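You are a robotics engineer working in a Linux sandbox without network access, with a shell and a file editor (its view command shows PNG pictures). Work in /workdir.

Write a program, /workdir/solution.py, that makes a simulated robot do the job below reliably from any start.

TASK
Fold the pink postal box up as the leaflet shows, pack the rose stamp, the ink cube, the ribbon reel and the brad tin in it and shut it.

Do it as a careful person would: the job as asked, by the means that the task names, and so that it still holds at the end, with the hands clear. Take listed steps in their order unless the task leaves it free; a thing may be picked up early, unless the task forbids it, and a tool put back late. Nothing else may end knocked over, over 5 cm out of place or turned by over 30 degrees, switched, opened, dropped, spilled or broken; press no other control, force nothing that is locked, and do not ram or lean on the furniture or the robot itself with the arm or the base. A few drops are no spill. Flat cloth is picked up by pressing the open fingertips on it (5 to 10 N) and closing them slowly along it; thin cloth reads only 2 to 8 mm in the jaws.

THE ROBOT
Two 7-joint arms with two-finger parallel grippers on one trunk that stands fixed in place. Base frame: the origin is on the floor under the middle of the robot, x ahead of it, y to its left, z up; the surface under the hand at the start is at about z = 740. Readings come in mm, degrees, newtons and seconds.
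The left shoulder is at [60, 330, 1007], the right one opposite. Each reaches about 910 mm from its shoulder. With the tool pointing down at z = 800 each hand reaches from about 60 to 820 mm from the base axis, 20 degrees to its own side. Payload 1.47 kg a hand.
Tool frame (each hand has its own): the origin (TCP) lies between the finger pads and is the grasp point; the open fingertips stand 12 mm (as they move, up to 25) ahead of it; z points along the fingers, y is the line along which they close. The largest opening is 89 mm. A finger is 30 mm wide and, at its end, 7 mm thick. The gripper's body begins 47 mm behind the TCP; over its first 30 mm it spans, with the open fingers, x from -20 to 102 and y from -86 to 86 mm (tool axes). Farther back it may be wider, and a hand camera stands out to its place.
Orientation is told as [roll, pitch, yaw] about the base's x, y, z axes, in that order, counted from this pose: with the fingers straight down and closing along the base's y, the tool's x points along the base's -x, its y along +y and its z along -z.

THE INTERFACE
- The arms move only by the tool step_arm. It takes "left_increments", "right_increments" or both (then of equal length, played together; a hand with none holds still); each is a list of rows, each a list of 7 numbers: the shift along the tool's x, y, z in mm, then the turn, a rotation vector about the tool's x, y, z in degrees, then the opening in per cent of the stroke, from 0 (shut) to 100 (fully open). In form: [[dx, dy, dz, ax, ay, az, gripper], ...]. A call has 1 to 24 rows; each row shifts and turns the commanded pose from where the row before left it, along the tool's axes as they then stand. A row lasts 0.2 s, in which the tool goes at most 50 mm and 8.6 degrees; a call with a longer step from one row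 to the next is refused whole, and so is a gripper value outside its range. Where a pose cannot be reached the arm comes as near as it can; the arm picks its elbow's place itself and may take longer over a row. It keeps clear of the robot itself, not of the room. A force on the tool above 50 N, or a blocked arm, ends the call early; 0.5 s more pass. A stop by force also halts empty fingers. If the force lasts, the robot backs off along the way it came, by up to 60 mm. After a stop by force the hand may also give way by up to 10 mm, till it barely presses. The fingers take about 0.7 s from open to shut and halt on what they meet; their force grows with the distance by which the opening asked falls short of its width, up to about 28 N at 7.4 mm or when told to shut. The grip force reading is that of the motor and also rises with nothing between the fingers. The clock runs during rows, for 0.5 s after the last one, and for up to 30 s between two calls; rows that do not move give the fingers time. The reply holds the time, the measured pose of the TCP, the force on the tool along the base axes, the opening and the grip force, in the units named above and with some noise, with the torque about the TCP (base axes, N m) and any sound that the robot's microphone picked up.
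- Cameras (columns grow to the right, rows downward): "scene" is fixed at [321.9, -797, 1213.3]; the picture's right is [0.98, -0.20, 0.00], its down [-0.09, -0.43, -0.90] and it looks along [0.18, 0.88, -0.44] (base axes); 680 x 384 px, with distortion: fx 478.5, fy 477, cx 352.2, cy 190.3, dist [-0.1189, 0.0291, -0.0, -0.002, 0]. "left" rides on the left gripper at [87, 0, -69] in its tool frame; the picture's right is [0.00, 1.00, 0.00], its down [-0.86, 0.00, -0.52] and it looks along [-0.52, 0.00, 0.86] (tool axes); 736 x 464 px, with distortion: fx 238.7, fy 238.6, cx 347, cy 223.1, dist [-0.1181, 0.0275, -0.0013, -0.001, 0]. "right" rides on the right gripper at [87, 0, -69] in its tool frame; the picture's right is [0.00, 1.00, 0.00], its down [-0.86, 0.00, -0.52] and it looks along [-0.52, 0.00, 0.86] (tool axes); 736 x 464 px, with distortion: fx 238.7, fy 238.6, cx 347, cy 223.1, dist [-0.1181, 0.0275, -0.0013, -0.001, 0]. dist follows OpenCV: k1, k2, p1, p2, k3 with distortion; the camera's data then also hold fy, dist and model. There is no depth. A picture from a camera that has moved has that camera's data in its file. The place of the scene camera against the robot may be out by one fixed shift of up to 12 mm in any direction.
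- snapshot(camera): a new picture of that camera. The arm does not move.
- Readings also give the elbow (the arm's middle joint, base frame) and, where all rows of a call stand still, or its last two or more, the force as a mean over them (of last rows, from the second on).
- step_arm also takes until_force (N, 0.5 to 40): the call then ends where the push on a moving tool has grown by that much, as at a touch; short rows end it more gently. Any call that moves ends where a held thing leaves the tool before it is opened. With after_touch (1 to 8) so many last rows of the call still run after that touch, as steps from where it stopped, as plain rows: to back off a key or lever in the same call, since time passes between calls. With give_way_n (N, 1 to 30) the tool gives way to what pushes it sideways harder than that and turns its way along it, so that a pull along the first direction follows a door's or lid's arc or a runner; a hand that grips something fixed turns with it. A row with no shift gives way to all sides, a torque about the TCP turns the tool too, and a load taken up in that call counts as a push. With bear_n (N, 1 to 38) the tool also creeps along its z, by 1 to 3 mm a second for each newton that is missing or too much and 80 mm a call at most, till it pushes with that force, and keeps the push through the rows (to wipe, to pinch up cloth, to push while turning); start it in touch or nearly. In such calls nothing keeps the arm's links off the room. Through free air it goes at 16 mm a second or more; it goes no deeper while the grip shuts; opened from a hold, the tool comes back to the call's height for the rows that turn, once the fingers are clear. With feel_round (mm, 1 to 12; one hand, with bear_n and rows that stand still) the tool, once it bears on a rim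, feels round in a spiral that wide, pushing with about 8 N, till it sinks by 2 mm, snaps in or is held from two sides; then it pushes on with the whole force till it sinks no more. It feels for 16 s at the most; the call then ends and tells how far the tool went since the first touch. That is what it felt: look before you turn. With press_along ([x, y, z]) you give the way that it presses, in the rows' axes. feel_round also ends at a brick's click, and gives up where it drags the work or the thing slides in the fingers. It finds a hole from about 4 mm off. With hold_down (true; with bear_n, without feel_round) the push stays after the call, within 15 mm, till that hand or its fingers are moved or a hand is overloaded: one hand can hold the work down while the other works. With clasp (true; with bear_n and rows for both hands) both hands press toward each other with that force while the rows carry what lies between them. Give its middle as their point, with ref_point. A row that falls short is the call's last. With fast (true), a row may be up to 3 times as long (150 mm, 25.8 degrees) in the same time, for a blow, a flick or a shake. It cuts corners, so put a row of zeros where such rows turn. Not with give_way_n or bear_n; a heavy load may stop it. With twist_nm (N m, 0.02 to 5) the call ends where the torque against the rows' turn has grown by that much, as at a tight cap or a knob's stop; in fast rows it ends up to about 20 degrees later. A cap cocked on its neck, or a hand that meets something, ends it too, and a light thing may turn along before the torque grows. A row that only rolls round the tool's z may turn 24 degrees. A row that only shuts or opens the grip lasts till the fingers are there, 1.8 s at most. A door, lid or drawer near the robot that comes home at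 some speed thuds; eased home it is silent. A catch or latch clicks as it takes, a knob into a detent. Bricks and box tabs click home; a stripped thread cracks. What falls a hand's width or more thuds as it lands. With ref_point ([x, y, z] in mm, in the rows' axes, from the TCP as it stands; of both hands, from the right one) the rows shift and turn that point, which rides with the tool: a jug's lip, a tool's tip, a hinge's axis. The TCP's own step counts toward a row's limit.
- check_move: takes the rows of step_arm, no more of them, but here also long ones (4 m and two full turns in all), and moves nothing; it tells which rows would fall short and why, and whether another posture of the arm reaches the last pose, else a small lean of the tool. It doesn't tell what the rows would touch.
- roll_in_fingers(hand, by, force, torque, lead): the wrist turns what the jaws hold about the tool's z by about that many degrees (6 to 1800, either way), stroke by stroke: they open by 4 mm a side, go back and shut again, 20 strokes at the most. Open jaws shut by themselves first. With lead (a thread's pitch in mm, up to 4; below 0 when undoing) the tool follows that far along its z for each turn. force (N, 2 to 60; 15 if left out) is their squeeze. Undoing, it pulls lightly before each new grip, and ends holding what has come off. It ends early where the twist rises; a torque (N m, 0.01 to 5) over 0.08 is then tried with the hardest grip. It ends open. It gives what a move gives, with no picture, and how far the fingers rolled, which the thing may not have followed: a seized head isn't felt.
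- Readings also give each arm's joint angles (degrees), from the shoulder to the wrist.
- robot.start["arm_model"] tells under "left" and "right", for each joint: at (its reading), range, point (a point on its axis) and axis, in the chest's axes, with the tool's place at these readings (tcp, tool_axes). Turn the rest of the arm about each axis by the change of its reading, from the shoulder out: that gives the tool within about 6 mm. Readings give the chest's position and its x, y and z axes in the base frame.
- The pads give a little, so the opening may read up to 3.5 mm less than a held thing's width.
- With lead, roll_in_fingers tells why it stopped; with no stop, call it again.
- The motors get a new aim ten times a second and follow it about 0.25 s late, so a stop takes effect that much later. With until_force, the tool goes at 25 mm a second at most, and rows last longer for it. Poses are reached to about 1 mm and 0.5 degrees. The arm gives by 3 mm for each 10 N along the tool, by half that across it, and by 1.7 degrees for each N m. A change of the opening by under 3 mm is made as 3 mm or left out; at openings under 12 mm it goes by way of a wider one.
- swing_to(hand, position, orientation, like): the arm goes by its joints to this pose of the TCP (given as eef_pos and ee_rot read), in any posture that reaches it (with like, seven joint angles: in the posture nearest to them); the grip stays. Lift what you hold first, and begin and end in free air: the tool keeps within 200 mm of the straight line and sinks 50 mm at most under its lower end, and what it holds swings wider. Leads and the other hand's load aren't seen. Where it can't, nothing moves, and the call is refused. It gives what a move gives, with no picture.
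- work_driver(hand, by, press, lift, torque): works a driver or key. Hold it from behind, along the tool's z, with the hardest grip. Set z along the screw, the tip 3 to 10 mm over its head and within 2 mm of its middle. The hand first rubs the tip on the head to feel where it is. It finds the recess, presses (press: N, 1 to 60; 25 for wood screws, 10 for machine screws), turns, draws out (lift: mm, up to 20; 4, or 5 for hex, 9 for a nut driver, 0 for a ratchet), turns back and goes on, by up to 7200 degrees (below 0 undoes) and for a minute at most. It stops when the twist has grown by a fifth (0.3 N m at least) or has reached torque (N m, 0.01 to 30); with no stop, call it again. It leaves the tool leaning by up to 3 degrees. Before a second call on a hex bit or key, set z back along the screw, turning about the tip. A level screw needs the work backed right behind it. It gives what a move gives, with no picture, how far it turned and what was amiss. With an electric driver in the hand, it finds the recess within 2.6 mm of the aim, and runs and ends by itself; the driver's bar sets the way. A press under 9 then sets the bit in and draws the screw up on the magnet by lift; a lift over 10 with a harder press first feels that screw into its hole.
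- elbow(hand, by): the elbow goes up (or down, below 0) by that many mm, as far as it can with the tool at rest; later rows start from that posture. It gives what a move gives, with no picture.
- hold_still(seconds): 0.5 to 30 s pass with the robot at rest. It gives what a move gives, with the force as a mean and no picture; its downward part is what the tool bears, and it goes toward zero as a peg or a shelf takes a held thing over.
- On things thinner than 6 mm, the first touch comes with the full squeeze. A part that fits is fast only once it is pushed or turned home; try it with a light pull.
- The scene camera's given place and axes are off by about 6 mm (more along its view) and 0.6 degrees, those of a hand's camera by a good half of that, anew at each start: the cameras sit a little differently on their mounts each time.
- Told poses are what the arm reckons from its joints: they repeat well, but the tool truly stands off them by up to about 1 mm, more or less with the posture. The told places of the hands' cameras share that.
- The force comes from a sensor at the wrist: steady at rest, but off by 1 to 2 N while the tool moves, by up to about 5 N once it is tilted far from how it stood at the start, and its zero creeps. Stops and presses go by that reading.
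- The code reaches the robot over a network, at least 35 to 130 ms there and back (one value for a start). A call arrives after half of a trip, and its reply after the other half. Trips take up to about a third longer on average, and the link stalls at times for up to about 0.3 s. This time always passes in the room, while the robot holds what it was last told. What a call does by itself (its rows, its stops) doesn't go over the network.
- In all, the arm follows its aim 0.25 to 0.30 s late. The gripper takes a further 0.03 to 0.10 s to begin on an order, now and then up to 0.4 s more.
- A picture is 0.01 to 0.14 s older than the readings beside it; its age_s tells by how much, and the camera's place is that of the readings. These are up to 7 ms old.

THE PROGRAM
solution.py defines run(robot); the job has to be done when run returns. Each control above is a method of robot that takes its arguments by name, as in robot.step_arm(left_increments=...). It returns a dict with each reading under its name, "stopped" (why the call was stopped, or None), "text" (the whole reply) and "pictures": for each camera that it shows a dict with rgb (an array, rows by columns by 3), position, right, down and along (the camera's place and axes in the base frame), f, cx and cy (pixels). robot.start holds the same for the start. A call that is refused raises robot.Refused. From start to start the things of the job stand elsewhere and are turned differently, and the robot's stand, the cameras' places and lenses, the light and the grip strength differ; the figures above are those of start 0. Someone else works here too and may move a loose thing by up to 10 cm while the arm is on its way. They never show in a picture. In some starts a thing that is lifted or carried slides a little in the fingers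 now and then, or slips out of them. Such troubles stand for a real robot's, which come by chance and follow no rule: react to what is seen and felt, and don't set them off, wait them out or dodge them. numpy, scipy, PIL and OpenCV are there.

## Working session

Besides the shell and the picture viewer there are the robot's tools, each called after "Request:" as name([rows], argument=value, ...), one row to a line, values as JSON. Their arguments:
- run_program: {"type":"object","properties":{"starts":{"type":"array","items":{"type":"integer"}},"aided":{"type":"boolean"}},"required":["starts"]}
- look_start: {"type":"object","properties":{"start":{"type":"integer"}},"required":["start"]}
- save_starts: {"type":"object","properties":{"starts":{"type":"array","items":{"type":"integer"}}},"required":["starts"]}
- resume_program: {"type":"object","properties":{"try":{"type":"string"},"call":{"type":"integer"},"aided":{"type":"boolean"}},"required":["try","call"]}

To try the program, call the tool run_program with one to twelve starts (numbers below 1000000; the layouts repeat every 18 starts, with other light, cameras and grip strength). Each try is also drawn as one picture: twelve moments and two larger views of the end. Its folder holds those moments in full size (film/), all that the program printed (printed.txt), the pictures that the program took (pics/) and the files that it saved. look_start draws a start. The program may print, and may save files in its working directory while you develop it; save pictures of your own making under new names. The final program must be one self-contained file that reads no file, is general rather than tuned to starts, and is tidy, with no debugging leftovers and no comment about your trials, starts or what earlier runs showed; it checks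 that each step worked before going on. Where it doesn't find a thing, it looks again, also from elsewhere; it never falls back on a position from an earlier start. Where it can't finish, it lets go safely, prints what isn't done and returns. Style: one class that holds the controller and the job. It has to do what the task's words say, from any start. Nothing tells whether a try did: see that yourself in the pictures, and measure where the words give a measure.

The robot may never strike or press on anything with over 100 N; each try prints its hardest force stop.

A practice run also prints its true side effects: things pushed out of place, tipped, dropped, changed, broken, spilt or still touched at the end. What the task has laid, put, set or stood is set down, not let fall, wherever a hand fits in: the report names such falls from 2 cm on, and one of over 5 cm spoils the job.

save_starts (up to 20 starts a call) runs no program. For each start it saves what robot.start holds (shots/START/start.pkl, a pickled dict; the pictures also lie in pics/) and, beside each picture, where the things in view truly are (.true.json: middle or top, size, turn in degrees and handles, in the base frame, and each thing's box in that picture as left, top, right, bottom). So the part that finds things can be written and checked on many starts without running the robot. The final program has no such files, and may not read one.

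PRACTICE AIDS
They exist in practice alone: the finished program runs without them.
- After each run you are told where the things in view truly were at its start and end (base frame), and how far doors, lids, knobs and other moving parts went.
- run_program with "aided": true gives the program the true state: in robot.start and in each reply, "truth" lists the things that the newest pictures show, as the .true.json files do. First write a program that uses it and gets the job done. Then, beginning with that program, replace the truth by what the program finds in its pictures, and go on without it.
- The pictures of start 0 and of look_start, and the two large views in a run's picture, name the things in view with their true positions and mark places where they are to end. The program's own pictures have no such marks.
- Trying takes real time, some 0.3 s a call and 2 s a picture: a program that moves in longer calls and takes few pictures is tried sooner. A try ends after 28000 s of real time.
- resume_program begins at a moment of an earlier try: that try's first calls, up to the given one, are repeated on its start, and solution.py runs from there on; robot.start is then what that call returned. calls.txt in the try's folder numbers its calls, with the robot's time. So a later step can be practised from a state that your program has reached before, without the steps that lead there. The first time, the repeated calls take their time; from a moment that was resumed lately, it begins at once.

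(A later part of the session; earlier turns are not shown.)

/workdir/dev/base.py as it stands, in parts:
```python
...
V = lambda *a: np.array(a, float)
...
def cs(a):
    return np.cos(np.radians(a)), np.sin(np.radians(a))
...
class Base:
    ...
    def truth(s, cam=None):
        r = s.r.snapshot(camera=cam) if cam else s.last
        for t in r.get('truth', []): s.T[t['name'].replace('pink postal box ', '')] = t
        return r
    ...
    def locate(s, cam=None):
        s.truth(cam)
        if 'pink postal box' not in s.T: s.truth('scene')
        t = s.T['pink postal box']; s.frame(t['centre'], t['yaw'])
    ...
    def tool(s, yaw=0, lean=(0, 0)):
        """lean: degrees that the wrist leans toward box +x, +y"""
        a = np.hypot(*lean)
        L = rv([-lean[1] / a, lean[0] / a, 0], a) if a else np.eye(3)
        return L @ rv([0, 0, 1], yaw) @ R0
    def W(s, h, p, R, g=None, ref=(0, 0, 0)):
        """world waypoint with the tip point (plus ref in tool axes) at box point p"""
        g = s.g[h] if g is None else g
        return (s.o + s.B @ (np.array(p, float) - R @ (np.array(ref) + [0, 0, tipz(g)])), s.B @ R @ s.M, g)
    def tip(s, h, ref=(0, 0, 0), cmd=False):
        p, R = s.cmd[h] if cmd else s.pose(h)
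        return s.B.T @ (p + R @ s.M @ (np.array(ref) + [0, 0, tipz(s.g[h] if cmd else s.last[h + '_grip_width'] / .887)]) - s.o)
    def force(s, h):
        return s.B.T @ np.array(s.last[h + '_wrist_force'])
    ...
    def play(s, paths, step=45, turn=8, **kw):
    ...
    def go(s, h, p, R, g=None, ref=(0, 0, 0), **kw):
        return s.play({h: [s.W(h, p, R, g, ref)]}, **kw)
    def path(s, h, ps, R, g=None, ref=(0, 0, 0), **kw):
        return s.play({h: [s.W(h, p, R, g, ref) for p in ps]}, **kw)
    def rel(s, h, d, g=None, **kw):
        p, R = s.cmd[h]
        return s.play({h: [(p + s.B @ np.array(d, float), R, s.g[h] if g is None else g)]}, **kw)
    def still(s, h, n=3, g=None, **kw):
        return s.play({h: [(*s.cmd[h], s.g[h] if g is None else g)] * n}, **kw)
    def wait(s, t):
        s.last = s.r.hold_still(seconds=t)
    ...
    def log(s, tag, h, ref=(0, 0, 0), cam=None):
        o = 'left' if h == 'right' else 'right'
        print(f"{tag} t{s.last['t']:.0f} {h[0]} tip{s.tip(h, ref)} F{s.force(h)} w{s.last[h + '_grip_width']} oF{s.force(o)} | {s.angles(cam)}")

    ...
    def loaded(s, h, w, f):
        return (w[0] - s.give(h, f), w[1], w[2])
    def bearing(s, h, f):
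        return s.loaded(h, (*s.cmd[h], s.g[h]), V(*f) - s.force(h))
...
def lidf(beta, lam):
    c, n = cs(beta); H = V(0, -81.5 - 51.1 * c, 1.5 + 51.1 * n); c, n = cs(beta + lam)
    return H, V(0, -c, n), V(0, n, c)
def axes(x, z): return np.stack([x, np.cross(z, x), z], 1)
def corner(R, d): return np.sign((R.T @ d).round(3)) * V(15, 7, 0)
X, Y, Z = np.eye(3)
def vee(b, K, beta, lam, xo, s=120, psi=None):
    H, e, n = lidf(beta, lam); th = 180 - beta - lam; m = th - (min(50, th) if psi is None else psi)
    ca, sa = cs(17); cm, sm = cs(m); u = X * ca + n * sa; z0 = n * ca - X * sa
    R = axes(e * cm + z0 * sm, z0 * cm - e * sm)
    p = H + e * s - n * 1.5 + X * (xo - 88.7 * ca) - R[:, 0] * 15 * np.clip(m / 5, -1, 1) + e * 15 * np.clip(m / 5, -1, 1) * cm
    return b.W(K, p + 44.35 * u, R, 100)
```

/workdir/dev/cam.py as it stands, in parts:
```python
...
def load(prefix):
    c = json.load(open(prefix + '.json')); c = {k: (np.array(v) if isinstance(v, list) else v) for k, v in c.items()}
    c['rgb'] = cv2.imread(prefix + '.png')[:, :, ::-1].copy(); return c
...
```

View /workdir/pics/grip.png

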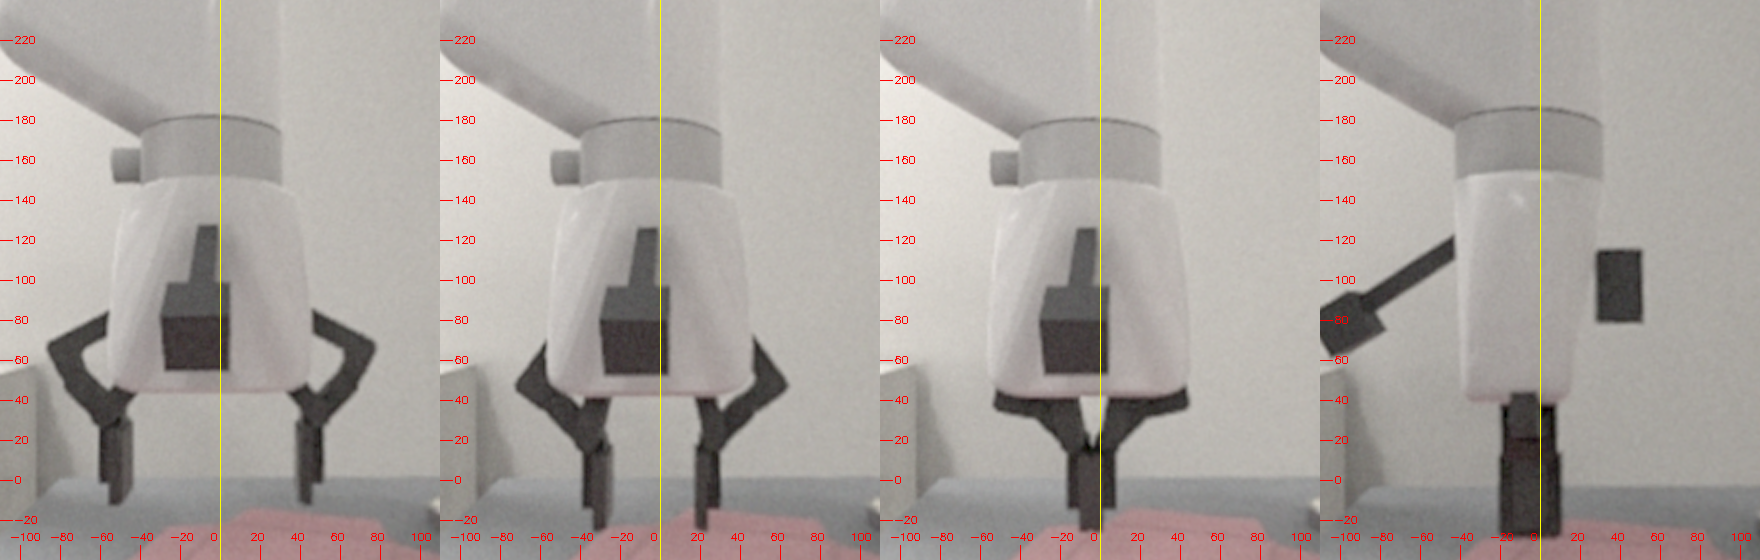

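```bash
cd /workdir; sed -n '/^def job/,$p' runs/048_start17/solution.py; echo -----; sed -n '/^def job/,$p' runs/049_start17/solution.py; cat runs/049_start17/printed.txt | cut -c1-220; python3 -c "
import json
for t in json.load(open('shots/17/pics/000_scene.true.json')) if isinstance(json.load(open('shots/17/pics/000_scene.true.json')),list) else json.load(open('shots/17/pics/000_scene.true.json')).get('things',[]):
    if 'postal box ' not in t['name']: print(t)
"
```

```text
def job(b, robot, F, K):
    b.mute = ['ear', 'front', 'inner', 'top', 'side']
    Z = V(0, 0, 1); X = V(1, 0, 0)
    b.locate(K)
    RK = b.tool(-180, (0, -45)); RF = b.tool(0)
    b.play({F: [b.W(F, [-30, 78.3, 30], RF, 35), b.W(F, [0, 78.3, 22], RF, 35)], K: [b.W(K, [0, -200, 150], b.tool(-135, (0, -20)), 0), b.W(K, [0, -370, 70], RK, 0)]})
    b.still(F, 3, g=0); b.log('pinch', F)
    def tilt(a):
        T = rv([1, 0, 0], -a); return b.W(F, V(0, 83, 0) + T @ V(0, -4.7, 22), T @ RF, 0)
    b.play({F: [tilt(a) for a in (3, 6, 9, 11)]}); b.log('tilt', F, cam=K)
    b.path(K, [[0, -360, 28], [0, -300, 28]], RK); b.log('under', K)
    b.play({F: [tilt(a) for a in (7, 3, 0)] + [b.loaded(F, tilt(0), Z * 10)]}); b.log('down', F, cam=K)
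    def back(A, rho=220):
        c, n = cs(A); d = 1.5 + 7 * abs(cs(A - 45)[0])
        return b.W(K, [0, -81.5 - rho * c - d * n, 1.5 + rho * n - d * c], RK, 0)
    b.play({K: [back(A) for A in (18, 28, 38, 48, 58, 68, 78, 86, 92, 96)]}); b.wait(2); b.log('96', K, cam='all')
    b.play({K: [back(A) for A in (86, 74, 62, 50, 42)]}); b.log('rest', K, cam='all')
    A = 53; H, e, n = lidf(A, 0)
    def wing(sx, w, s, g):
        c, m = cs(w); rad = X * sx * c + n * m
        return b.W(K, H + X * sx * 77 + e * s + rad * 30, axes(rad, -e), g)
    b.play({K: [back(42, 280), wing(1, 0, 225, 60)]})
    for sx in (1, -1):
        if sx < 0: b.play({K: [wing(1, 55, 235, 60), b.W(K, H + e * 235 + n * 30, axes(n, -e), 60), wing(-1, 45, 235, 60), wing(-1, 0, 225, 60)]})
        b.play({K: [wing(sx, 0, 105, 60)]}, step=30); b.log('around', K, cam=K); b.still(K, 4, g=0); b.log('pinch', K)
        b.play({K: [wing(sx, w, 105, 0) for w in range(8, 49, 8)]}); b.log('48', K, cam='scene'); print(b.last[K + '_moment'])
        b.play({K: [wing(sx, w, 105, 0) for w in range(56, 97, 8)]}); b.log('96', K, cam='scene'); print(b.last[K + '_moment'], b.last[K + '_joint angles'])
        b.play({K: [wing(sx, w, 105, 0) for w in range(88, 55, -8)]}); b.still(K, 3, g=30)
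        b.play({K: [wing(sx, 55, 225, 30)]}); b.log('WING', K, cam=K)
    def flap(A, phi, r, g):
        H, e, n = lidf(A, 0); c, m = cs(phi); rad = e * c + n * m
        return b.W(K, H + e * 152.9 + rad * r, axes(X, -rad), g)
    b.play({K: [b.W(K, H + e * 235 + n * 15, axes(n, -e), 60), flap(A, 0, 80, 60)]})
    b.play({K: [flap(A, 0, 10, 60)]}, step=30); b.log('around', K, cam=K); b.still(K, 4, g=0); b.log('pinch', K)
    b.play({K: [flap(A - 28 * f, 104 * f, 10, 0) for f in np.linspace(0, 1, 11)[1:]]}); b.log('104', K, cam='all'); print(b.last[K + '_joint angles'])
    b.play({K: [flap(25 + 30 * f, 104 - 45 * f, 10, 0) for f in np.linspace(0, 1, 7)[1:]]}); b.still(K, 3, g=30)
    b.play({K: [flap(55, 59, 80, 30)]}); b.log('FLAP', K, cam='all')
    b.still(F, 2, g=35); b.go(F, [0, 78.3, 90], RF); b.log('free', F, cam='all')
-----
def job(b, robot, F, K):
    b.mute = ['ear', 'front', 'inner', 'top', 'side']
    Z = V(0, 0, 1); X = V(1, 0, 0)
    b.locate(K); b.g[F] = 0
    RK = b.tool(-180, (0, -45)); RF = b.tool(0)
    A = 35; H, e, n = lidf(A, 0)
    def wing(sx, w, s, g):
        c, m = cs(w); rad = X * sx * c + n * m
        return b.W(K, H + X * sx * 77 + e * s + rad * 30, axes(rad, -e), g)
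    b.rel(K, [0, -60, -10]); b.rel(K, [0, -70, 70]); b.play({K: [wing(1, 0, 225, 60)]})
    for sx in (1, -1):
        if sx < 0: b.play({K: [wing(1, 55, 235, 60), b.W(K, H + e * 235 + n * 30, axes(n, -e), 60), wing(-1, 45, 235, 60), wing(-1, 0, 225, 60)]})
        b.play({K: [wing(sx, 0, 105, 60)]}, step=30); b.log('around', K, cam=K); b.still(K, 4, g=0); b.log('pinch', K)
        b.play({K: [wing(sx, w, 105, 0) for w in range(8, 49, 8)]}); b.log('48', K, cam='scene'); print(b.last[K + '_moment'])
        b.play({K: [wing(sx, w, 105, 0) for w in range(56, 97, 8)]}); b.log('96', K, cam='scene'); print(b.last[K + '_moment'], b.last[K + '_joint angles'])
        b.play({K: [wing(sx, w, 105, 0) for w in range(88, 55, -8)]}); b.still(K, 3, g=30)
        b.play({K: [wing(sx, 55, 225, 30)]}); b.log('WING', K, cam=K)
    def flap(A, phi, r, g):
        H, e, n = lidf(A, 0); c, m = cs(phi); rad = e * c + n * m
        return b.W(K, H + e * 152.9 + rad * r, axes(X, -rad), g)
    b.play({K: [b.W(K, H + e * 235 + n * 15, axes(n, -e), 60), flap(A, 0, 80, 60)]})
    b.play({K: [flap(A, 0, 10, 60)]}, step=30); b.log('around', K, cam=K); b.still(K, 4, g=0); b.log('pinch', K)
    b.play({K: [flap(A - 15 * f, 104 * f, 10, 0) for f in np.linspace(0, 1, 11)[1:]]}); b.log('104', K, cam='all'); print(b.last[K + '_joint angles'])
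    b.play({K: [flap(20 + 15 * f, 104 - 45 * f, 10, 0) for f in np.linspace(0, 1, 7)[1:]]}); b.still(K, 3, g=30)
    b.play({K: [flap(35, 59, 80, 30)]}); b.log('FLAP', K, cam='all')
    b.still(F, 2, g=35); b.go(F, [0, 78.3, 90], RF); b.log('free', F, cam='all')
around t188 r tip[ 106.2 -211.5   91.5] F[-0.  1.  1.] w52.8 oF[ 1.7 -0.4  4.4] | lf=1 box 414,23,742 -171 t0
pinch t191 r tip[ 106.7 -208.6   90.2] F[-0.2  0.7  1.2] w2.9 oF[-1.8  0.3  7.2] | lf=1 box 414,23,742 -171 t0
48 t193 r tip[  97.3 -197.3  109.9] F[-0.2  2.2  0.2] w3.2 oF[ 1.  -1.1  4.3] | llw=47 lf=1 box 414,22,743 -171 t1
[-0.2, 0.08, -0.09]
96 t195 r tip[  73.6 -192.4  115.9] F[-0.1  2.8  0.2] w3.2 oF[ 0.6 -1.   5.2] | bw=34 llw=96 lf=1 box 414,22,742 -171 t1
[-0.12, 0.08, -0.09] [107.5, -75.2, -98.1, 121.5, -24.9, 51.0, -85.7]
WING t200 r tip[  94.2 -293.9  181.2] F[0.2 1.4 1.4] w26.9 oF[0.8 0.5 8.3] | bw=35 llw=47 lf=1 box 414,23,741 -171 t0
around t206 r tip[-107.4 -209.9   91.8] F[0.  1.4 1.4] w52.8 oF[ 0.4 -0.7  3.7] | bw=34 lf=1 box 414,23,741 -171 t0
pinch t208 r tip[-107.7 -207.4   90.3] F[0.2 1.5 1.4] w2.9 oF[-0.9  0.7  6.5] | bw=36 lid=-1 lf=1 box 414,23,742 -171 t0
48 t210 r tip[ -97.4 -196.2  109.9] F[-0.6  2.4  0.5] w3.2 oF[-1.1 -0.7  6.1] | bw=35 lf=1 rlw=48 box 414,22,743 -171 t1
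[-0.24, -0.1, 0.22]
96 t212 r tip[ -73.9 -192.2  115.8] F[-1.1  1.6  0.7] w3.2 oF[-0.1 -1.   5.8] | lid=-1 lf=1 rlw=96 box 415,22,743 -171 t1
[-0.31, -0.06, 0.14] [79.2, -75.5, -93.3, 150.8, -29.8, 49.4, -72.2]
WING t217 r tip[ -94.6 -294.3  180.9] F[0.1 1.2 1.2] w26.9 oF[-1.   0.2  6.3] | bw=35 lf=1 rlw=48 box 414,23,742 -171 t0
around t223 r tip[  -0.  -257.1  124.8] F[-0.1  1.2  0.9] w52.8 oF[-0.3  0.   7.5] | llw=47 lf=1 rlw=48 box 414,23,741 -171 t0
pinch t224 r tip[   0.1 -255.   123.3] F[0.3 1.6 1.3] w2.9 oF[-0.7  0.   6.3] | llw=47 rlw=48 box 414,23,742 -171 t0
104 t229 r tip[  -0.  -268.3   80.2] F[ 1.3 -0.7  0.3] w2.9 oF[-1.1  0.9  7.6] | llw=47 lf=103 rlw=48 box 414,23,741 -171 t0
[87.9, 16.8, -60.1, 132.5, -22.2, 52.6, 34.2]
FLAP t234 r tip[  -0.7 -243.4  199. ] F[-0.1  0.5  0.2] w26.9 oF[-0.3  1.4  9. ] | llw=47 lf=52 box 414,23,742 -171 t0
free t237 l tip[-2.  80.1 85.8] F[-0.   0.5 -0.1] w31.7 oF[-0.1  0.4  0.4] | llw=47 lf=52 rlw=48 box 414,23,741 -171 t0
{'name': 'pink postal box', 'centre': [414.0, 24.0, 741.0], 'size': [163.0, 163.0, 3.0], 'yaw': -171.0, 'tilt': 0, 'foot_top_z': [740.0, 743.0], 'box': [271, 211, 374, 261]}
{'name': 'rose stamp', 'centre': [601.0, -68.0, 750.0], 'size': [50.0, 36.0, 21.0], 'yaw': 28.0, 'tilt': 0, 'foot_top_z': [740.0, 761.0], 'box': [408, 228, 437, 250]}
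{'name': 'ink cube', 'centre': [623.0, 87.0, 750.0], 'size': [35.0, 35.0, 21.0], 'yaw': 8.0, 'tilt': 0, 'foot_top_z': [740.0, 761.0], 'box': [396, 199, 417, 214]}
{'name': 'ribbon reel', 'centre': [641.0, -158.0, 750.0], 'size': [50.0, 50.0, 20.0], 'yaw': 55.0, 'tilt': 0, 'foot_top_z': [740.0, 760.0], 'box': [447, 248, 475, 271]}
{'name': 'brad tin', 'centre': [613.0, -347.0, 750.0], 'size': [44.0, 44.0, 20.0], 'yaw': 116.0, 'tilt': 0, 'foot_top_z': [740.0, 760.0], 'box': [484, 309, 516, 338]}
```

```bash
cd /workdir
cat > dev/e.py <<'E'
def pack(b, h, name, spot, yaw, y0):
    b.truth('scene'); t = b.T[name]; p = b.B.T @ (V(*t['centre']) - b.o); w = t['size'][1]
    iy = t['yaw'] - np.degrees(np.arctan2(b.B[1, 0], b.B[0, 0]))
    gy = y0 if name in ('ribbon reel', 'brad tin') else y0 + (iy - y0 + 90) % 180 - 90
    R = b.tool(gy); g = (w + 24) / .887
    b.path(h, [[*b.tip(h)[:2], 150], [*p[:2], 130]], R, g)
    b.truth(h); p = b.B.T @ (V(*b.T[name]['centre']) - b.o)
    b.path(h, [[*p[:2], 60], [*p[:2], 5], [*p[:2], 5], [*p[:2], 5]], R, g)
    f0 = b.force(h); b.still(h, 3, g=(w - 8) / .887); b.rel(h, [0, 0, 30]); b.wait(1)
    print(name, 'w', b.last[h + '_grip_width'], 'weight', b.force(h) - f0, b.last[h + '_mean force'], f0)
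    b.rel(h, [0, 0, 80]); R = b.tool(yaw)
    b.path(h, [[*spot, 115], [*spot, 30], [*spot, 12], [*spot, 8.5]], R); b.log('put', h)
    b.still(h, 2, g=(w + 7) / .887); b.rel(h, [0, 0, 120])
    b.truth(h); print(b.B.T @ (V(*b.T[name]['centre']) - b.o))
def job(b, robot, F, K):
    b.mute = ['ear', 'front', 'inner', 'top', 'side']
    b.locate(K)
    b.play({F: [b.W(F, [0, 270, 180], b.tool(45), 60)], K: [b.W(K, [0, -230, 260], b.tool(-90), 60)]})
    pack(b, K, 'rose stamp', (-33, -47), -90, -90)
    b.go(K, [0, -280, 260], b.tool(-90))
    pack(b, F, 'ink cube', (33, -47), 90, 45)
    b.go(F, [0, 270, 180], b.tool(45))
    pack(b, K, 'ribbon reel', (-32, 25), -45, -45)
    pack(b, K, 'brad tin', (34, 24), -135, -90)
    b.go(K, [0, -200, 280], b.tool(-90)); b.log('packed', K, cam='all')
    RF = b.tool(90, (0, 38)); b.locate()
    v = lambda A, xo=113, s=120: vee(b, K, min(A, 88), max(0, A - 88), xo, s)
    b.play({F: [b.W(F, [-81.5, 100, 120], RF, 35), b.W(F, [-81.5, 37, 40], RF, 35)],
            K: [b.W(K, [60, -370, 230], b.tool(-90, (15, -50)), 100), b.W(K, [60, -370, 150], b.tool(-90, (15, -50)), 100), v(22, s=200)]})
    b.still(F, 3, g=0); b.play({F: [b.bearing(F, Z * 8)]}); b.log('pinch', F)
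    b.play({K: [v(22)] + [v(A) for A in range(30, 91, 7)]}); b.log('86', K, cam='all')
    b.play({K: [v(A) for A in range(93, 136, 7)]}); b.wait(3); b.log('135', K, cam='all')
    b.still(F, 2, g=35); b.log('let go', F, cam='all')
    b.path(F, [[-81.5, 65, 76], [-130, 90, 100]], RF); b.log('F off', F, cam='all')
E
cat dev/base.py dev/e.py > solution.py; python3 dev/mock.py 2>&1 | tail -3
```

```text
    print(name, 'w', b.last[h + '_grip_width'], 'weight', b.force(h) - f0, b.last[h + '_mean force'], f0)
                                                                           ~~~~~~^^^^^^^^^^^^^^^^^^^
KeyError: 'right_mean force'
```

Request:
resume_program(try="049_start17", call=142, aided=true)

```text
start 17: the program ran to its end; ended at 330 s after 76 calls; force stops 0; side effects: kit box is still touched; picture: runs/052_start17/film.png
truly, at the start (base frame, mm): pink postal box middle [414.0, 24.0, 741.0], turned -171.0 degrees; rose stamp middle [601.0, -68.0, 750.0], turned 28.0 degrees; pink postal box inside top [415.0, 23.0, 743.0], turned -171.0 degrees; ink cube middle [623.0, 87.0, 750.0], turned 8.0 degrees; ribbon reel middle [641.0, -158.0, 750.0], turned 55.0 degrees; brad tin middle [613.0, -347.0, 750.0], turned 116.0 degrees; pink postal box lid flap middle [464.0, -278.0, 741.0], turned to 0.0 degrees (shut 90.0, open 0.0); pink postal box lid middle [448.0, -182.0, 741.0], turned to 0.0 degrees (shut 90.0, open 0.0); pink postal box right lid wing middle [353.0, -201.0, 741.0], turned to 0.0 degrees (shut 90.0, open 0.0); pink postal box front wall middle [397.0, 130.0, 741.0], turned to -0.0 degrees (shut 90.0, open 0.0); pink postal box wall top middle [393.0, 159.0, 741.0], turned to -0.0 degrees (shut 90.0,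 open 0.0); pink postal box inner wall middle [388.0, 187.0, 741.0], turned to -0.0 degrees (shut 90.0, open 0.0); pink postal box left lid wing middle [544.0, -170.0, 741.0], turned to 0.0 degrees (shut 90.0, open 0.0); pink postal box right front ear middle [292.0, 113.0, 741.0], turned to -0.0 degrees (shut 90.0, open 0.0); pink postal box back wall middle [432.0, -82.0, 741.0], turned to -0.0 degrees (shut 90.0, open 0.0); pink postal box left front ear middle [503.0, 148.0, 741.0], turned to -0.0 degrees (shut 90.0, open 0.0)
truly, at the end (base frame, mm): pink postal box middle [246.0, 272.0, 741.0], turned -146.0 degrees; rose stamp middle [244.0, 216.0, 753.0], turned 123.0 degrees; pink postal box inside top [247.0, 271.0, 743.0], turned -146.0 degrees; ink cube middle [301.0, 251.0, 753.0], turned 122.0 degrees; ribbon reel middle [218.0, 273.0, 753.0], turned 73.0 degrees; brad tin middle [445.0, 51.0, 750.0], turned 71.0 degrees; pink postal box wall top middle [203.0, 337.0, 792.0], turned to 90.7 degrees (shut 90.0, open 0.0); pink postal box inner wall middle [205.0, 334.0, 767.0], turned to 88.5 degrees (shut 90.0, open 0.0); pink postal box right side middle [179.0, 227.0, 767.0], turned to 91.4 degrees (shut 90.0, open 0.0); pink postal box left side middle [314.0, 317.0, 767.0], turned to 89.7 degrees (shut 90.0, open 0.0); pink postal box right back ear middle [246.0, 178.0, 766.0], turned to 90.4 degrees (shut 90.0, open 0.0); pink postal box left lid wing middle [435.0, 151.0, 779.0], turned to 47.2 degrees (shut 90.0, open 0.0); pink postal box left back ear middle [334.0, 236.0, 767.0], turned to 89.9 degrees (shut 90.0, open 0.0); pink postal box lid flap middle [406.0, 31.0, 779.0], turned to 59.8 degrees (shut 90.0, open 0.0); pink postal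 box back wall middle [303.0, 186.0, 755.0], turned to 32.6 degrees (shut 90.0, open 0.0); pink postal box lid middle [358.0, 104.0, 765.0], turned to -35.4 degrees (shut 90.0, open 0.0)
truly, parts that move: pink postal box lid flap turns from 90 (shut) to 0 (open) degrees: 0 at the start, 0 to 111.1 on the way, 59.8 at the end; pink postal box lid turns from 90 (shut) to 0 (open) degrees: 0 at the start, -73.1 to 0 on the way, -35.4 at the end; pink postal box right lid wing turns from 90 (shut) to 0 (open) degrees: 0 at the start, 0 to 47.5 on the way, 47.3 at the end; pink postal box front wall turns from 90 (shut) to 0 (open) degrees: -0 at the start, -0 to 89.5 on the way, 89.4 at the end; pink postal box wall top turns from 90 (shut) to 0 (open) degrees: -0 at the start, -0 to 91.1 on the way, 90.7 at the end; pink postal box inner wall turns from 90 (shut) to 0 (open) degrees: -0 at the start, -0 to 88.5 on the way, 88.5 at the end; pink postal box left lid wing turns from 90 (shut) to 0 (open) degrees: 0 at the start, 0 to 47.4 on the way, 47.2 at the end; pink postal box right front ear turns from 90 (shut) to 0 (open) degrees: -0 at the start, -0 to -0 on the way, -0 at the end
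rose stamp w 35.8 weight [-0.  -0.1 -0.4] [0.05, 0.25, 0.15] [0.1 0.4 0.5]
put t254 r tip[-32.8 -46.6   8.5] F[-0.1  0.3  0.3] w35.8 oF[0.2 0.3 0. ] | bw=31 lid=-1 rlw=48 box 413,24,741 -171 t0
[-33.7 -46.3  13. ]
ink cube w 34.9 weight [-0.2 -0.2  0. ] [-0.1, 0.22, -0.07] [0.2 0.2 0.1]
put t273 l tip[ 32.9 -47.    8.1] F[ 0.1 -0.2  0.2] w34.9 oF[0.3 0.6 0.3] | bw=31 llw=47 lid=-1 box 413,24,741 -171 t0
[ 33.1 -46.8  13. ]
ribbon reel w 49.9 weight [-0.1 -0.3 -0.2] [0.03, 0.29, 0.32] [0.3 0.6 0.4]
put t293 r tip[-32.3  25.3   8.8] F[0.3 0.6 0.3] w49.9 oF[ 0.   0.3 -0.2] | bw=30 lid=-1 box 412,27,741 -167 t0
[-31.6  24.2  13. ]
brad tin w 44.2 weight [-0.1  0.  -0.6] [0.12, 0.45, -0.06] [0.3 0.5 0.5]
put t310 r tip[36.2 24.   8.5] F[ 3.1 -2.2  0.2] w44.2 oF[0.2 0.3 0.5] | bw=55 llw=47 lid=-69 lf=110 rlw=47 box 245,274,742 -146 t0
[35.  22.8 10. ]
packed t315 r tip[   0.6 -198.4  280.3] F[0.5 0.4 0.4] w50.9 oF[0.  0.3 0.4] | bw=32 llw=47 box 246,272,741 -146 t0
SHORT left 126 , 1.0]]
SHORT right 161 , 1.0]]
SHORT left 126 
SHORT left 126 
pinch t320 l tip[-12.6  44.4 138.4] F[ 0.   0.4 -0.2] w0.0 oF[1.3 0.5 0.9] | bw=33 lf=60 box 246,272,741 -146 t0
SHORT right 174 
86 t322 r tip[  73.8 -241.8  261.2] F[1.7 0.  0.6] w89.0 oF[-0.4  0.1 -0.1] | bw=33 llw=47 box 246,272,741 -146 t0
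SHORT right 282 
135 t326 r tip[  74.2 -240.1  260.4] F[1.9 0.3 1. ] w89.0 oF[-0.3  0.1  0.1] | bw=33 llw=47 box 246,272,741 -146 t0
SHORT left 126 
let go t328 l tip[-12.7  44.3 138.2] F[-0.1  0.2  0. ] w30.7 oF[1.7 0.3 1. ] | bw=33 llw=47 box 246,272,741 -146 t0
SHORT left 150 
F off t329 l tip[ -8.8  59.  174.7] F[-0.2  0.5  0. ] w30.7 oF[1.9 0.3 0.8] | bw=33 llw=47 lid=-35 lf=60 box 246,272,741 -146 t0
```

View /workdir/runs/052_start17/film.png

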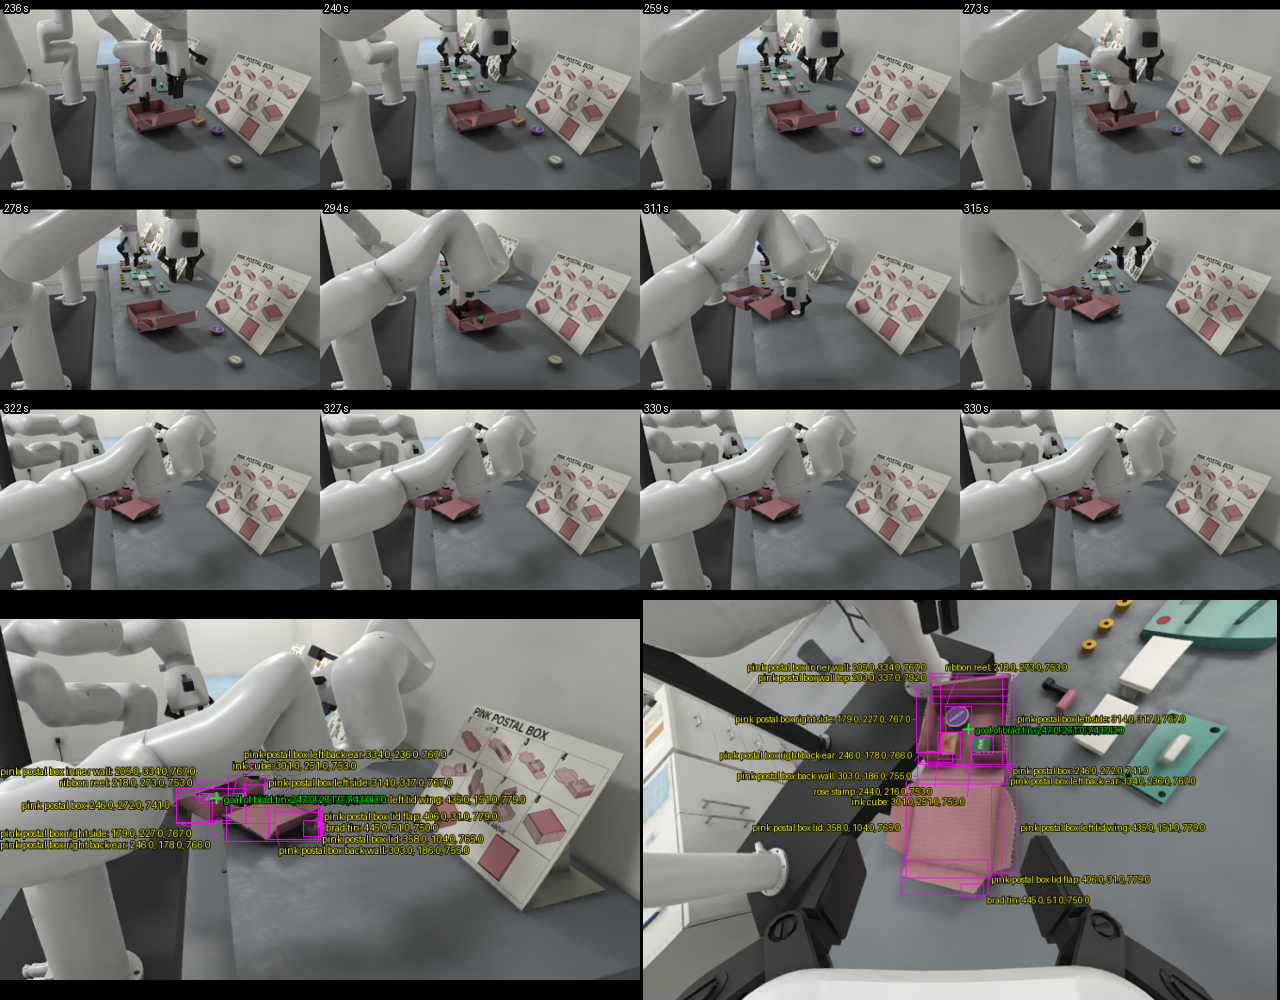

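```bash
cd /workdir; sed -n '175,205p' runs/052_start17/calls.txt | cut -c1-150; ls runs/052_start17/pics | tail -30
```

```text
175 286.3 s step_arm
176 287.1 s step_arm
177 288.7 s hold_still
178 289.8 s step_arm
179 292.8 s step_arm
180 294.1 s step_arm
181 295.3 s step_arm
182 295.4 s snapshot
183 295.5 s snapshot
184 299.6 s step_arm
185 299.7 s snapshot
186 301.5 s step_arm
187 303.2 s step_arm
188 304.1 s step_arm
189 305.8 s hold_still
190 306.8 s step_arm
191 310.2 s step_arm
192 311.5 s step_arm
193 312.7 s step_arm
194 312.8 s snapshot
195 315.0 s step_arm
196 315.1 s snapshot
197 315.1 s snapshot
198 315.3 s snapshot
199 317.4 s step_arm
200 318.9 s step_arm
201 319.7 s step_arm
202 321.7 s step_arm
203 321.8 s snapshot
204 321.9 s snapshot
205 322.0 s snapshot
236_left.json
236_left.png
237_right.json
237_right.png
238_scene.json
238_scene.png
243_left.json
243_left.png
244_right.json
244_right.png
245_scene.json
245_scene.png
248_left.json
248_left.png
249_right.json
249_right.png
250_scene.json
250_scene.png
252_left.json
252_left.png
253_right.json
253_right.png
254_scene.json
254_scene.png
256_left.json
256_left.png
257_right.json
257_right.png
258_scene.json
258_scene.png
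```

```bash
cd /workdir; python3 - <<'E'
s=open('dev/e.py').read()
i=s.index('def job')
s=s[:i]+'''def job(b, robot, F, K):
    b.mute = ['ear', 'front', 'inner', 'top', 'side']
    b.locate('scene'); b.g[K] = 40; R = b.tool(-135); spot = (34, 24)
    b.rel(K, [0, 0, 60]); b.path(K, [[*spot, 175], [*spot, 30], [*spot, 12], [*spot, 8.5]], R); b.log('put', K)
    b.still(K, 2, g=51 / .887); b.rel(K, [0, 0, 170])
'''+s[s.index("    b.go(K, [0, -200, 280]"):]
open('dev/e.py','w').write(s)
E
cat dev/base.py dev/e.py > solution.py
```

```text
(no output)
```

Request:
resume_program(try="052_start17", call=190, aided=true)

```text
start 17: the program ran to its end; ended at 335 s after 29 calls; force stops 0; side effects: kit box lid is still touched; picture: runs/053_start17/film.png
truly, at the start (base frame, mm): pink postal box middle [414.0, 24.0, 741.0], turned -171.0 degrees; rose stamp middle [601.0, -68.0, 750.0], turned 28.0 degrees; pink postal box inside top [415.0, 23.0, 743.0], turned -171.0 degrees; ink cube middle [623.0, 87.0, 750.0], turned 8.0 degrees; ribbon reel middle [641.0, -158.0, 750.0], turned 55.0 degrees; brad tin middle [613.0, -347.0, 750.0], turned 116.0 degrees; pink postal box lid flap middle [464.0, -278.0, 741.0], turned to 0.0 degrees (shut 90.0, open 0.0); pink postal box lid middle [448.0, -182.0, 741.0], turned to 0.0 degrees (shut 90.0, open 0.0); pink postal box right lid wing middle [353.0, -201.0, 741.0], turned to 0.0 degrees (shut 90.0, open 0.0); pink postal box front wall middle [397.0, 130.0, 741.0], turned to -0.0 degrees (shut 90.0, open 0.0); pink postal box wall top middle [393.0, 159.0, 741.0], turned to -0.0 degrees (shut 90.0, open 0.0); pink postal box inner wall middle [388.0, 187.0, 741.0], turned to -0.0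 degrees (shut 90.0, open 0.0); pink postal box left lid wing middle [544.0, -170.0, 741.0], turned to 0.0 degrees (shut 90.0, open 0.0); pink postal box right front ear middle [292.0, 113.0, 741.0], turned to -0.0 degrees (shut 90.0, open 0.0); pink postal box back wall middle [432.0, -82.0, 741.0], turned to -0.0 degrees (shut 90.0, open 0.0); pink postal box left front ear middle [503.0, 148.0, 741.0], turned to -0.0 degrees (shut 90.0, open 0.0)
truly, at the end (base frame, mm): pink postal box middle [421.0, 12.0, 741.0], turned -164.0 degrees; rose stamp middle [403.0, -42.0, 753.0], turned 105.0 degrees; pink postal box inside top [422.0, 10.0, 743.0], turned -164.0 degrees; ink cube middle [467.0, -24.0, 753.0], turned 105.0 degrees; ribbon reel middle [387.0, 28.0, 753.0], turned 58.0 degrees; brad tin middle [448.0, 44.0, 753.0], turned 78.0 degrees; pink postal box left lid wing middle [513.0, 21.0, 842.0], turned to 47.3 degrees (shut 90.0, open 0.0); pink postal box lid middle [430.0, -17.0, 849.0], turned to 41.5 degrees (shut 90.0, open 0.0); pink postal box lid flap middle [409.0, 53.0, 906.0], turned to 48.2 degrees (shut 90.0, open 0.0); pink postal box left side middle [500.0, 35.0, 767.0], turned to 89.7 degrees (shut 90.0, open 0.0); pink postal box right lid wing middle [339.0, -29.0, 842.0], turned to 47.4 degrees (shut 90.0, open 0.0); pink postal box left back ear middle [494.0, -48.0, 767.0], turned to 90.2 degrees (shut 90.0, open 0.0); pink postal box wall top middle [399.0, 87.0, 792.0], turned to 91.0 degrees (shut 90.0, open 0.0); pink postal box right side middle [343.0, -11.0, 767.0], turned to 89.3 degrees (shut 90.0, open 0.0); pink postal box back wall middle [444.0, -66.0, 767.0], turned to 90.5 degrees (shut 90.0, open 0.0); pink postal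 box inner wall middle [400.0, 84.0, 767.0], turned to 88.2 degrees (shut 90.0, open 0.0)
truly, parts that move: pink postal box lid flap turns from 90 (shut) to 0 (open) degrees: 0 at the start, 0 to 51.9 on the way, 48.2 at the end; pink postal box lid turns from 90 (shut) to 0 (open) degrees: 0 at the start, -1.9 to 42.2 on the way, 41.5 at the end; pink postal box right lid wing turns from 90 (shut) to 0 (open) degrees: 0 at the start, 0 to 47.5 on the way, 47.4 at the end; pink postal box front wall turns from 90 (shut) to 0 (open) degrees: -0 at the start, -0 to 89.5 on the way, 89.4 at the end; pink postal box wall top turns from 90 (shut) to 0 (open) degrees: -0 at the start, -0 to 91.1 on the way, 91 at the end; pink postal box inner wall turns from 90 (shut) to 0 (open) degrees: -0 at the start, -0 to 88.2 on the way, 88.2 at the end; pink postal box left lid wing turns from 90 (shut) to 0 (open) degrees: 0 at the start, 0 to 47.4 on the way, 47.3 at the end; pink postal box right front ear turns from 90 (shut) to 0 (open) degrees: -0 at the start, -0 to 89.6 on the way, 89.6 at the end
put t312 r tip[35.3 23.5  9.2] F[0.4 0.3 0.1] w44.2 oF[-0.2  0.1  0.2] | bw=28 box 420,7,741 -165 t0
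packed t316 r tip[   0.  -200.1  279.8] F[0.4 0.3 0.2] w51.5 oF[-0.1  0.4  0.1] | llw=47 lid=-2 lf=42 rlw=47 box 420,7,741 -165 t0
pinch t322 l tip[-80.6  37.3  39.4] F[ 0.8 -1.6  4.2] w3.2 oF[0.6 1.1 1.2] | bw=28 llw=47 lid=-2 lf=42 box 421,7,742 -165 t0
86 t325 r tip[ 74.8 -92.8 172.4] F[1.  0.3 0.8] w89.0 oF[ 0.1 -0.9  5.1] | llw=47 lid=6 lf=52 rlw=47 box 421,8,742 -165 t0
135 t331 r tip[ 71.6   8.7 129.9] F[0.8 0.4 1.6] w89.0 oF[0.  2.1 5.3] | llw=47 lid=42 lf=48 rlw=47 box 422,11,741 -164 t0
let go t333 l tip[-80.2  39.2  39.4] F[-0.5  0.4  0.3] w30.7 oF[1.  0.5 1.7] | llw=47 lid=42 lf=48 rlw=47 box 422,11,741 -164 t0
F off t335 l tip[-128.8   90.1  100.1] F[-0.2  0.1 -0.1] w30.7 oF[1.2 0.5 1.6] | bw=90 llw=47 lid=42 lf=48 rlw=47 box 421,12,741 -164 t0
```

```bash
cd /workdir; cat > dev/e.py <<'E'
def job(b, robot, F, K):
    b.mute = ['ear', 'front', 'inner', 'top', 'side']
    b.locate(K); b.g[K] = 100
    RF = b.tool(45, (-18, 15)); ref = corner(RF, X)
    def push(A, x):
        H, e, n = lidf(88, A - 88); return b.W(F, H + e * 115 + n * 25 - X * x, RF, 0, ref)
    A0 = 126
    b.play({F: [b.W(F, [-145, 60, 120], b.tool(70, (-10, 25)), 0), push(A0, 140), push(A0, 113)], K: [vee(b, K, 88, A - 88, 113) for A in (135, 130, A0)]}); b.log('F ready', F, cam='all')
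    def sq(A, x, f, dy=0):
        ws = {F: b.loaded(F, push(A, x), -X * f), K: b.loaded(K, vee(b, K, 88, A - 88, x), X * f)}
        return {h: (w[0] + b.B @ Y * dy, *w[1:]) for h, w in ws.items()}
    def both(ws, **kw): b.play({h: [w[h] for w in ws] for h in (F, K)}, **kw)
    both([sq(A0, x, f) for x, f in [(103, 0), (95, 1), (88, 2), (82, 4), (78, 5), (75.5, 5.5)]]); b.log('squeezed', F, cam='all')
    for As in [(129, 132, 135), (138, 141, 144), (148, 152, 155)]:
        both([sq(A, 75.5, 5.5, min(6, (A - A0) / 2)) for A in As]); b.log(f'{As[-1]}', F, cam='all')
    both([sq(155, x, f, 6) for x, f in [(80, 2), (88, 0)]]); b.log('loose', F, cam='all')
    b.rel(F, [-30, 20, 40]); b.rel(K, [0, -4, 10]); b.log('K up 10', K, cam='all')
    b.rel(K, [0, -40, 60]); b.log('K up', K, cam='all'); b.wait(5); b.log('later', K, cam='all')
E
cat dev/base.py dev/e.py > solution.py
```

```text
(no output)
```

Request:
resume_program(try="053_start17", call=219, aided=true)

```text
start 17: the program ran to its end; ended at 345 s after 18 calls; force stops 1, the hardest at 60 N; side effects: kit box lid is still touched; kit box right dust is still touched; kit box left dust is still touched; picture: runs/054_start17/film.png
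truly, at the start (base frame, mm): pink postal box middle [414.0, 24.0, 741.0], turned -171.0 degrees; rose stamp middle [601.0, -68.0, 750.0], turned 28.0 degrees; pink postal box inside top [415.0, 23.0, 743.0], turned -171.0 degrees; ink cube middle [623.0, 87.0, 750.0], turned 8.0 degrees; ribbon reel middle [641.0, -158.0, 750.0], turned 55.0 degrees; brad tin middle [613.0, -347.0, 750.0], turned 116.0 degrees; pink postal box lid flap middle [464.0, -278.0, 741.0], turned to 0.0 degrees (shut 90.0, open 0.0); pink postal box lid middle [448.0, -182.0, 741.0], turned to 0.0 degrees (shut 90.0, open 0.0); pink postal box right lid wing middle [353.0, -201.0, 741.0], turned to 0.0 degrees (shut 90.0, open 0.0); pink postal box front wall middle [397.0, 130.0, 741.0], turned to -0.0 degrees (shut 90.0, open 0.0); pink postal box wall top middle [393.0, 159.0, 741.0], turned to -0.0 degrees (shut 90.0, open 0.0); pink postal box inner wall middle [388.0, 187.0, 741.0], turned to -0.0 degrees (shut 90.0, open 0.0); pink postal box left lid wing middle [544.0, -170.0, 741.0], turned to 0.0 degrees (shut 90.0, open 0.0); pink postal box right front ear middle [292.0, 113.0, 741.0], turned to -0.0 degrees (shut 90.0, open 0.0); pink postal box back wall middle [432.0, -82.0, 741.0], turned to -0.0 degrees (shut 90.0, open 0.0); pink postal box left front ear middle [503.0, 148.0, 741.0], turned to -0.0 degrees (shut 90.0, open 0.0)
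truly, at the end (base frame, mm): pink postal box middle [406.0, 49.0, 742.0], turned -163.0 degrees; rose stamp middle [388.0, -6.0, 754.0], turned 107.0 degrees; ribbon reel middle [370.0, 65.0, 753.0], turned 60.0 degrees; pink postal box right lid wing middle [340.0, 13.0, 841.0], turned to 100.7 degrees (shut 90.0, open 0.0); pink postal box left lid wing middle [489.0, 59.0, 842.0], turned to 73.7 degrees (shut 90.0, open 0.0); pink postal box lid middle [415.0, 19.0, 851.0], turned to 39.8 degrees (shut 90.0, open 0.0); pink postal box lid flap middle [393.0, 85.0, 910.0], turned to 48.2 degrees (shut 90.0, open 0.0); pink postal box right side middle [327.0, 24.0, 767.0], turned to 89.3 degrees (shut 90.0, open 0.0); pink postal box right back ear middle [378.0, -41.0, 767.0], turned to 91.3 degrees (shut 90.0, open 0.0); pink postal box left side middle [484.0, 74.0, 768.0], turned to 89.0 degrees (shut 90.0, open 0.0); pink postal box wall top middle [382.0, 124.0, 793.0], turned to 88.3 degrees (shut 90.0, open 0.0); pink postal box back wall middle [430.0, -29.0, 767.0], turned to 90.3 degrees (shut 90.0, open 0.0); pink postal box inner wall middle [383.0, 120.0, 768.0], turned to 90.9 degrees (shut 90.0, open 0.0); pink postal box front wall middle [381.0, 127.0, 767.0], turned to 89.4 degrees (shut 90.0, open 0.0); feed table middle [454.0, 380.0, 765.0], turned -90.0 degrees; postal box leaflet middle [805.0, -122.0, 873.0], turned -87.0 degrees
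truly, parts that move: pink postal box lid flap turns from 90 (shut) to 0 (open) degrees: 0 at the start, 0 to 48.2 on the way, 48.2 at the end; pink postal box lid turns from 90 (shut) to 0 (open) degrees: 0 at the start, 0 to 41.5 on the way, 39.8 at the end; pink postal box right lid wing turns from 90 (shut) to 0 (open) degrees: 0 at the start, 0 to 106.5 on the way, 100.7 at the end; pink postal box front wall turns from 90 (shut) to 0 (open) degrees: -0 at the start, -0 to 89.5 on the way, 89.4 at the end; pink postal box wall top turns from 90 (shut) to 0 (open) degrees: -0 at the start, -0 to 91.1 on the way, 88.3 at the end; pink postal box inner wall turns from 90 (shut) to 0 (open) degrees: -0 at the start, -0 to 90.9 on the way, 90.9 at the end; pink postal box left lid wing turns from 90 (shut) to 0 (open) degrees: 0 at the start, 0 to 80.2 on the way, 73.7 at the end; pink postal box right front ear turns from 90 (shut) to 0 (open) degrees: -0 at the start, -0 to -0 on the way, -0 at the end
F ready t338 l tip[-128.3   -1.8  127. ] F[-0.2  0.2  0.5] w0.0 oF[1.5 0.7 1.3] | bw=90 llw=47 lid=33 lf=48 rlw=47 box 420,18,741 -162 t0
squeezed t340 l tip[-91.3  -1.  127.2] F[-6.1  0.7  0.2] w0.0 oF[7.2 0.4 1. ] | bw=88 llw=78 lid=35 lf=48 rlw=105 box 413,18,742 -162 t0
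135 t342 l tip[-90.4  14.5 113.5] F[-5.2  1.3  1.9] w0.0 oF[ 6.2 -0.7  5.3] | bw=90 llw=80 lid=40 lf=48 rlw=106 box 412,22,741 -161 t0
144 t343 l tip[-89.5  25.3  97. ] F[-3.1  0.7  1.1] w0.0 oF[ 3.3 -6.6 27.8] | bw=91 llw=79 lid=41 lf=48 rlw=101 box 410,36,741 -163 t0
STOP stopped in row 3 (right hand): the force on the tool passed its limit at 60 N (the readings are from after the stop); the commanded pose is now the measured one
stopped t345 l tip[-89.7  31.9  82.1] F[-3.3  2.6  0.2] w0.0 oF[4.4 1.6 0.9] | bw=90 llw=74 lid=40 lf=48 rlw=101 box 406,49,742 -163 t0
stopped t345 r tip[ 36.7  34.2 130.7] F[4.4 1.6 0.9] w89.0 oF[-3.3  2.6  0.2] | bw=90 llw=74 lid=40 lf=48 rlw=101 box 406,49,742 -163 t0
```

```bash
cd /workdir
python3 - <<'E'
s=open('dev/base.py').read()
s=s.replace("def vee(b, K, beta, lam, xo, s=120, psi=None):","def vee(b, K, beta, lam, xo, s=120, psi=None, alpha=17):").replace("ca, sa = cs(17)","ca, sa = cs(alpha)")
open('dev/base.py','w').write(s)
E
cat > dev/e.py <<'E'
def job(b, robot, F, K):
    b.mute = ['ear', 'front', 'inner', 'top', 'side']
    b.locate(K); b.g[K] = 100
    def push(A, off, w=97, psi=40, r=25):
        H, e, n = lidf(89, A - 89); c, m = cs(w); rad = -X * c + n * m; out = -X * m - n * c
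        c, m = cs(psi); R = axes(out, rad * c - e * m)
        return b.W(F, H + e * 108 - X * (77 + off) + rad * r + out * 16.5, R, 0)
    def sq(A, off, f, dy=0):
        ws = {F: b.loaded(F, push(A, off), -X * f), K: b.loaded(K, vee(b, K, 89, A - 89, 72.3 + off, alpha=15), X * f)}
        return {h: (w[0] + b.B @ Y * dy, *w[1:]) for h, w in ws.items()}
    def both(ws, **kw): return b.play({h: [w[h] for w in ws] for h in (F, K)}, **kw)
    b.play({F: [b.W(F, [-150, 60, 120], b.tool(45, (-10, 15)), 0), push(135, 60), push(135, 36)], K: [sq(135, 36, 0)[K]]}); b.log('F ready', F, cam='all')
    both([sq(*a) for a in [(135, 26, 0), (133, 20, 1), (131, 16, 3), (128, 12, 4), (127, 8, 5), (127, 4, 6), (127, 0, 7), (127, 0, 10)]]); b.log('squeezed', F, cam='all')
    for As in [(129, 132, 135), (138, 141, 144), (148, 152, 155)]:
        st = both([sq(A, 0, 9, min(6, (A - 127) / 2)) for A in As], until_force=12); b.log(f'{As[-1]}', F, cam='all')
        if st: return
    both([sq(155, x, f, 6) for x, f in [(3, 3), (8, 0), (14, 0)]]); b.log('loose', F, cam='all')
    b.rel(F, [-30, 20, 40]); b.rel(K, [0, -4, 10]); b.log('K up 10', K, cam='all')
    b.rel(K, [0, -40, 60]); b.log('K up', K, cam='all'); b.wait(5); b.log('later', K, cam='all')
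E
cat dev/base.py dev/e.py > solution.py
```

```text
(no output)
```

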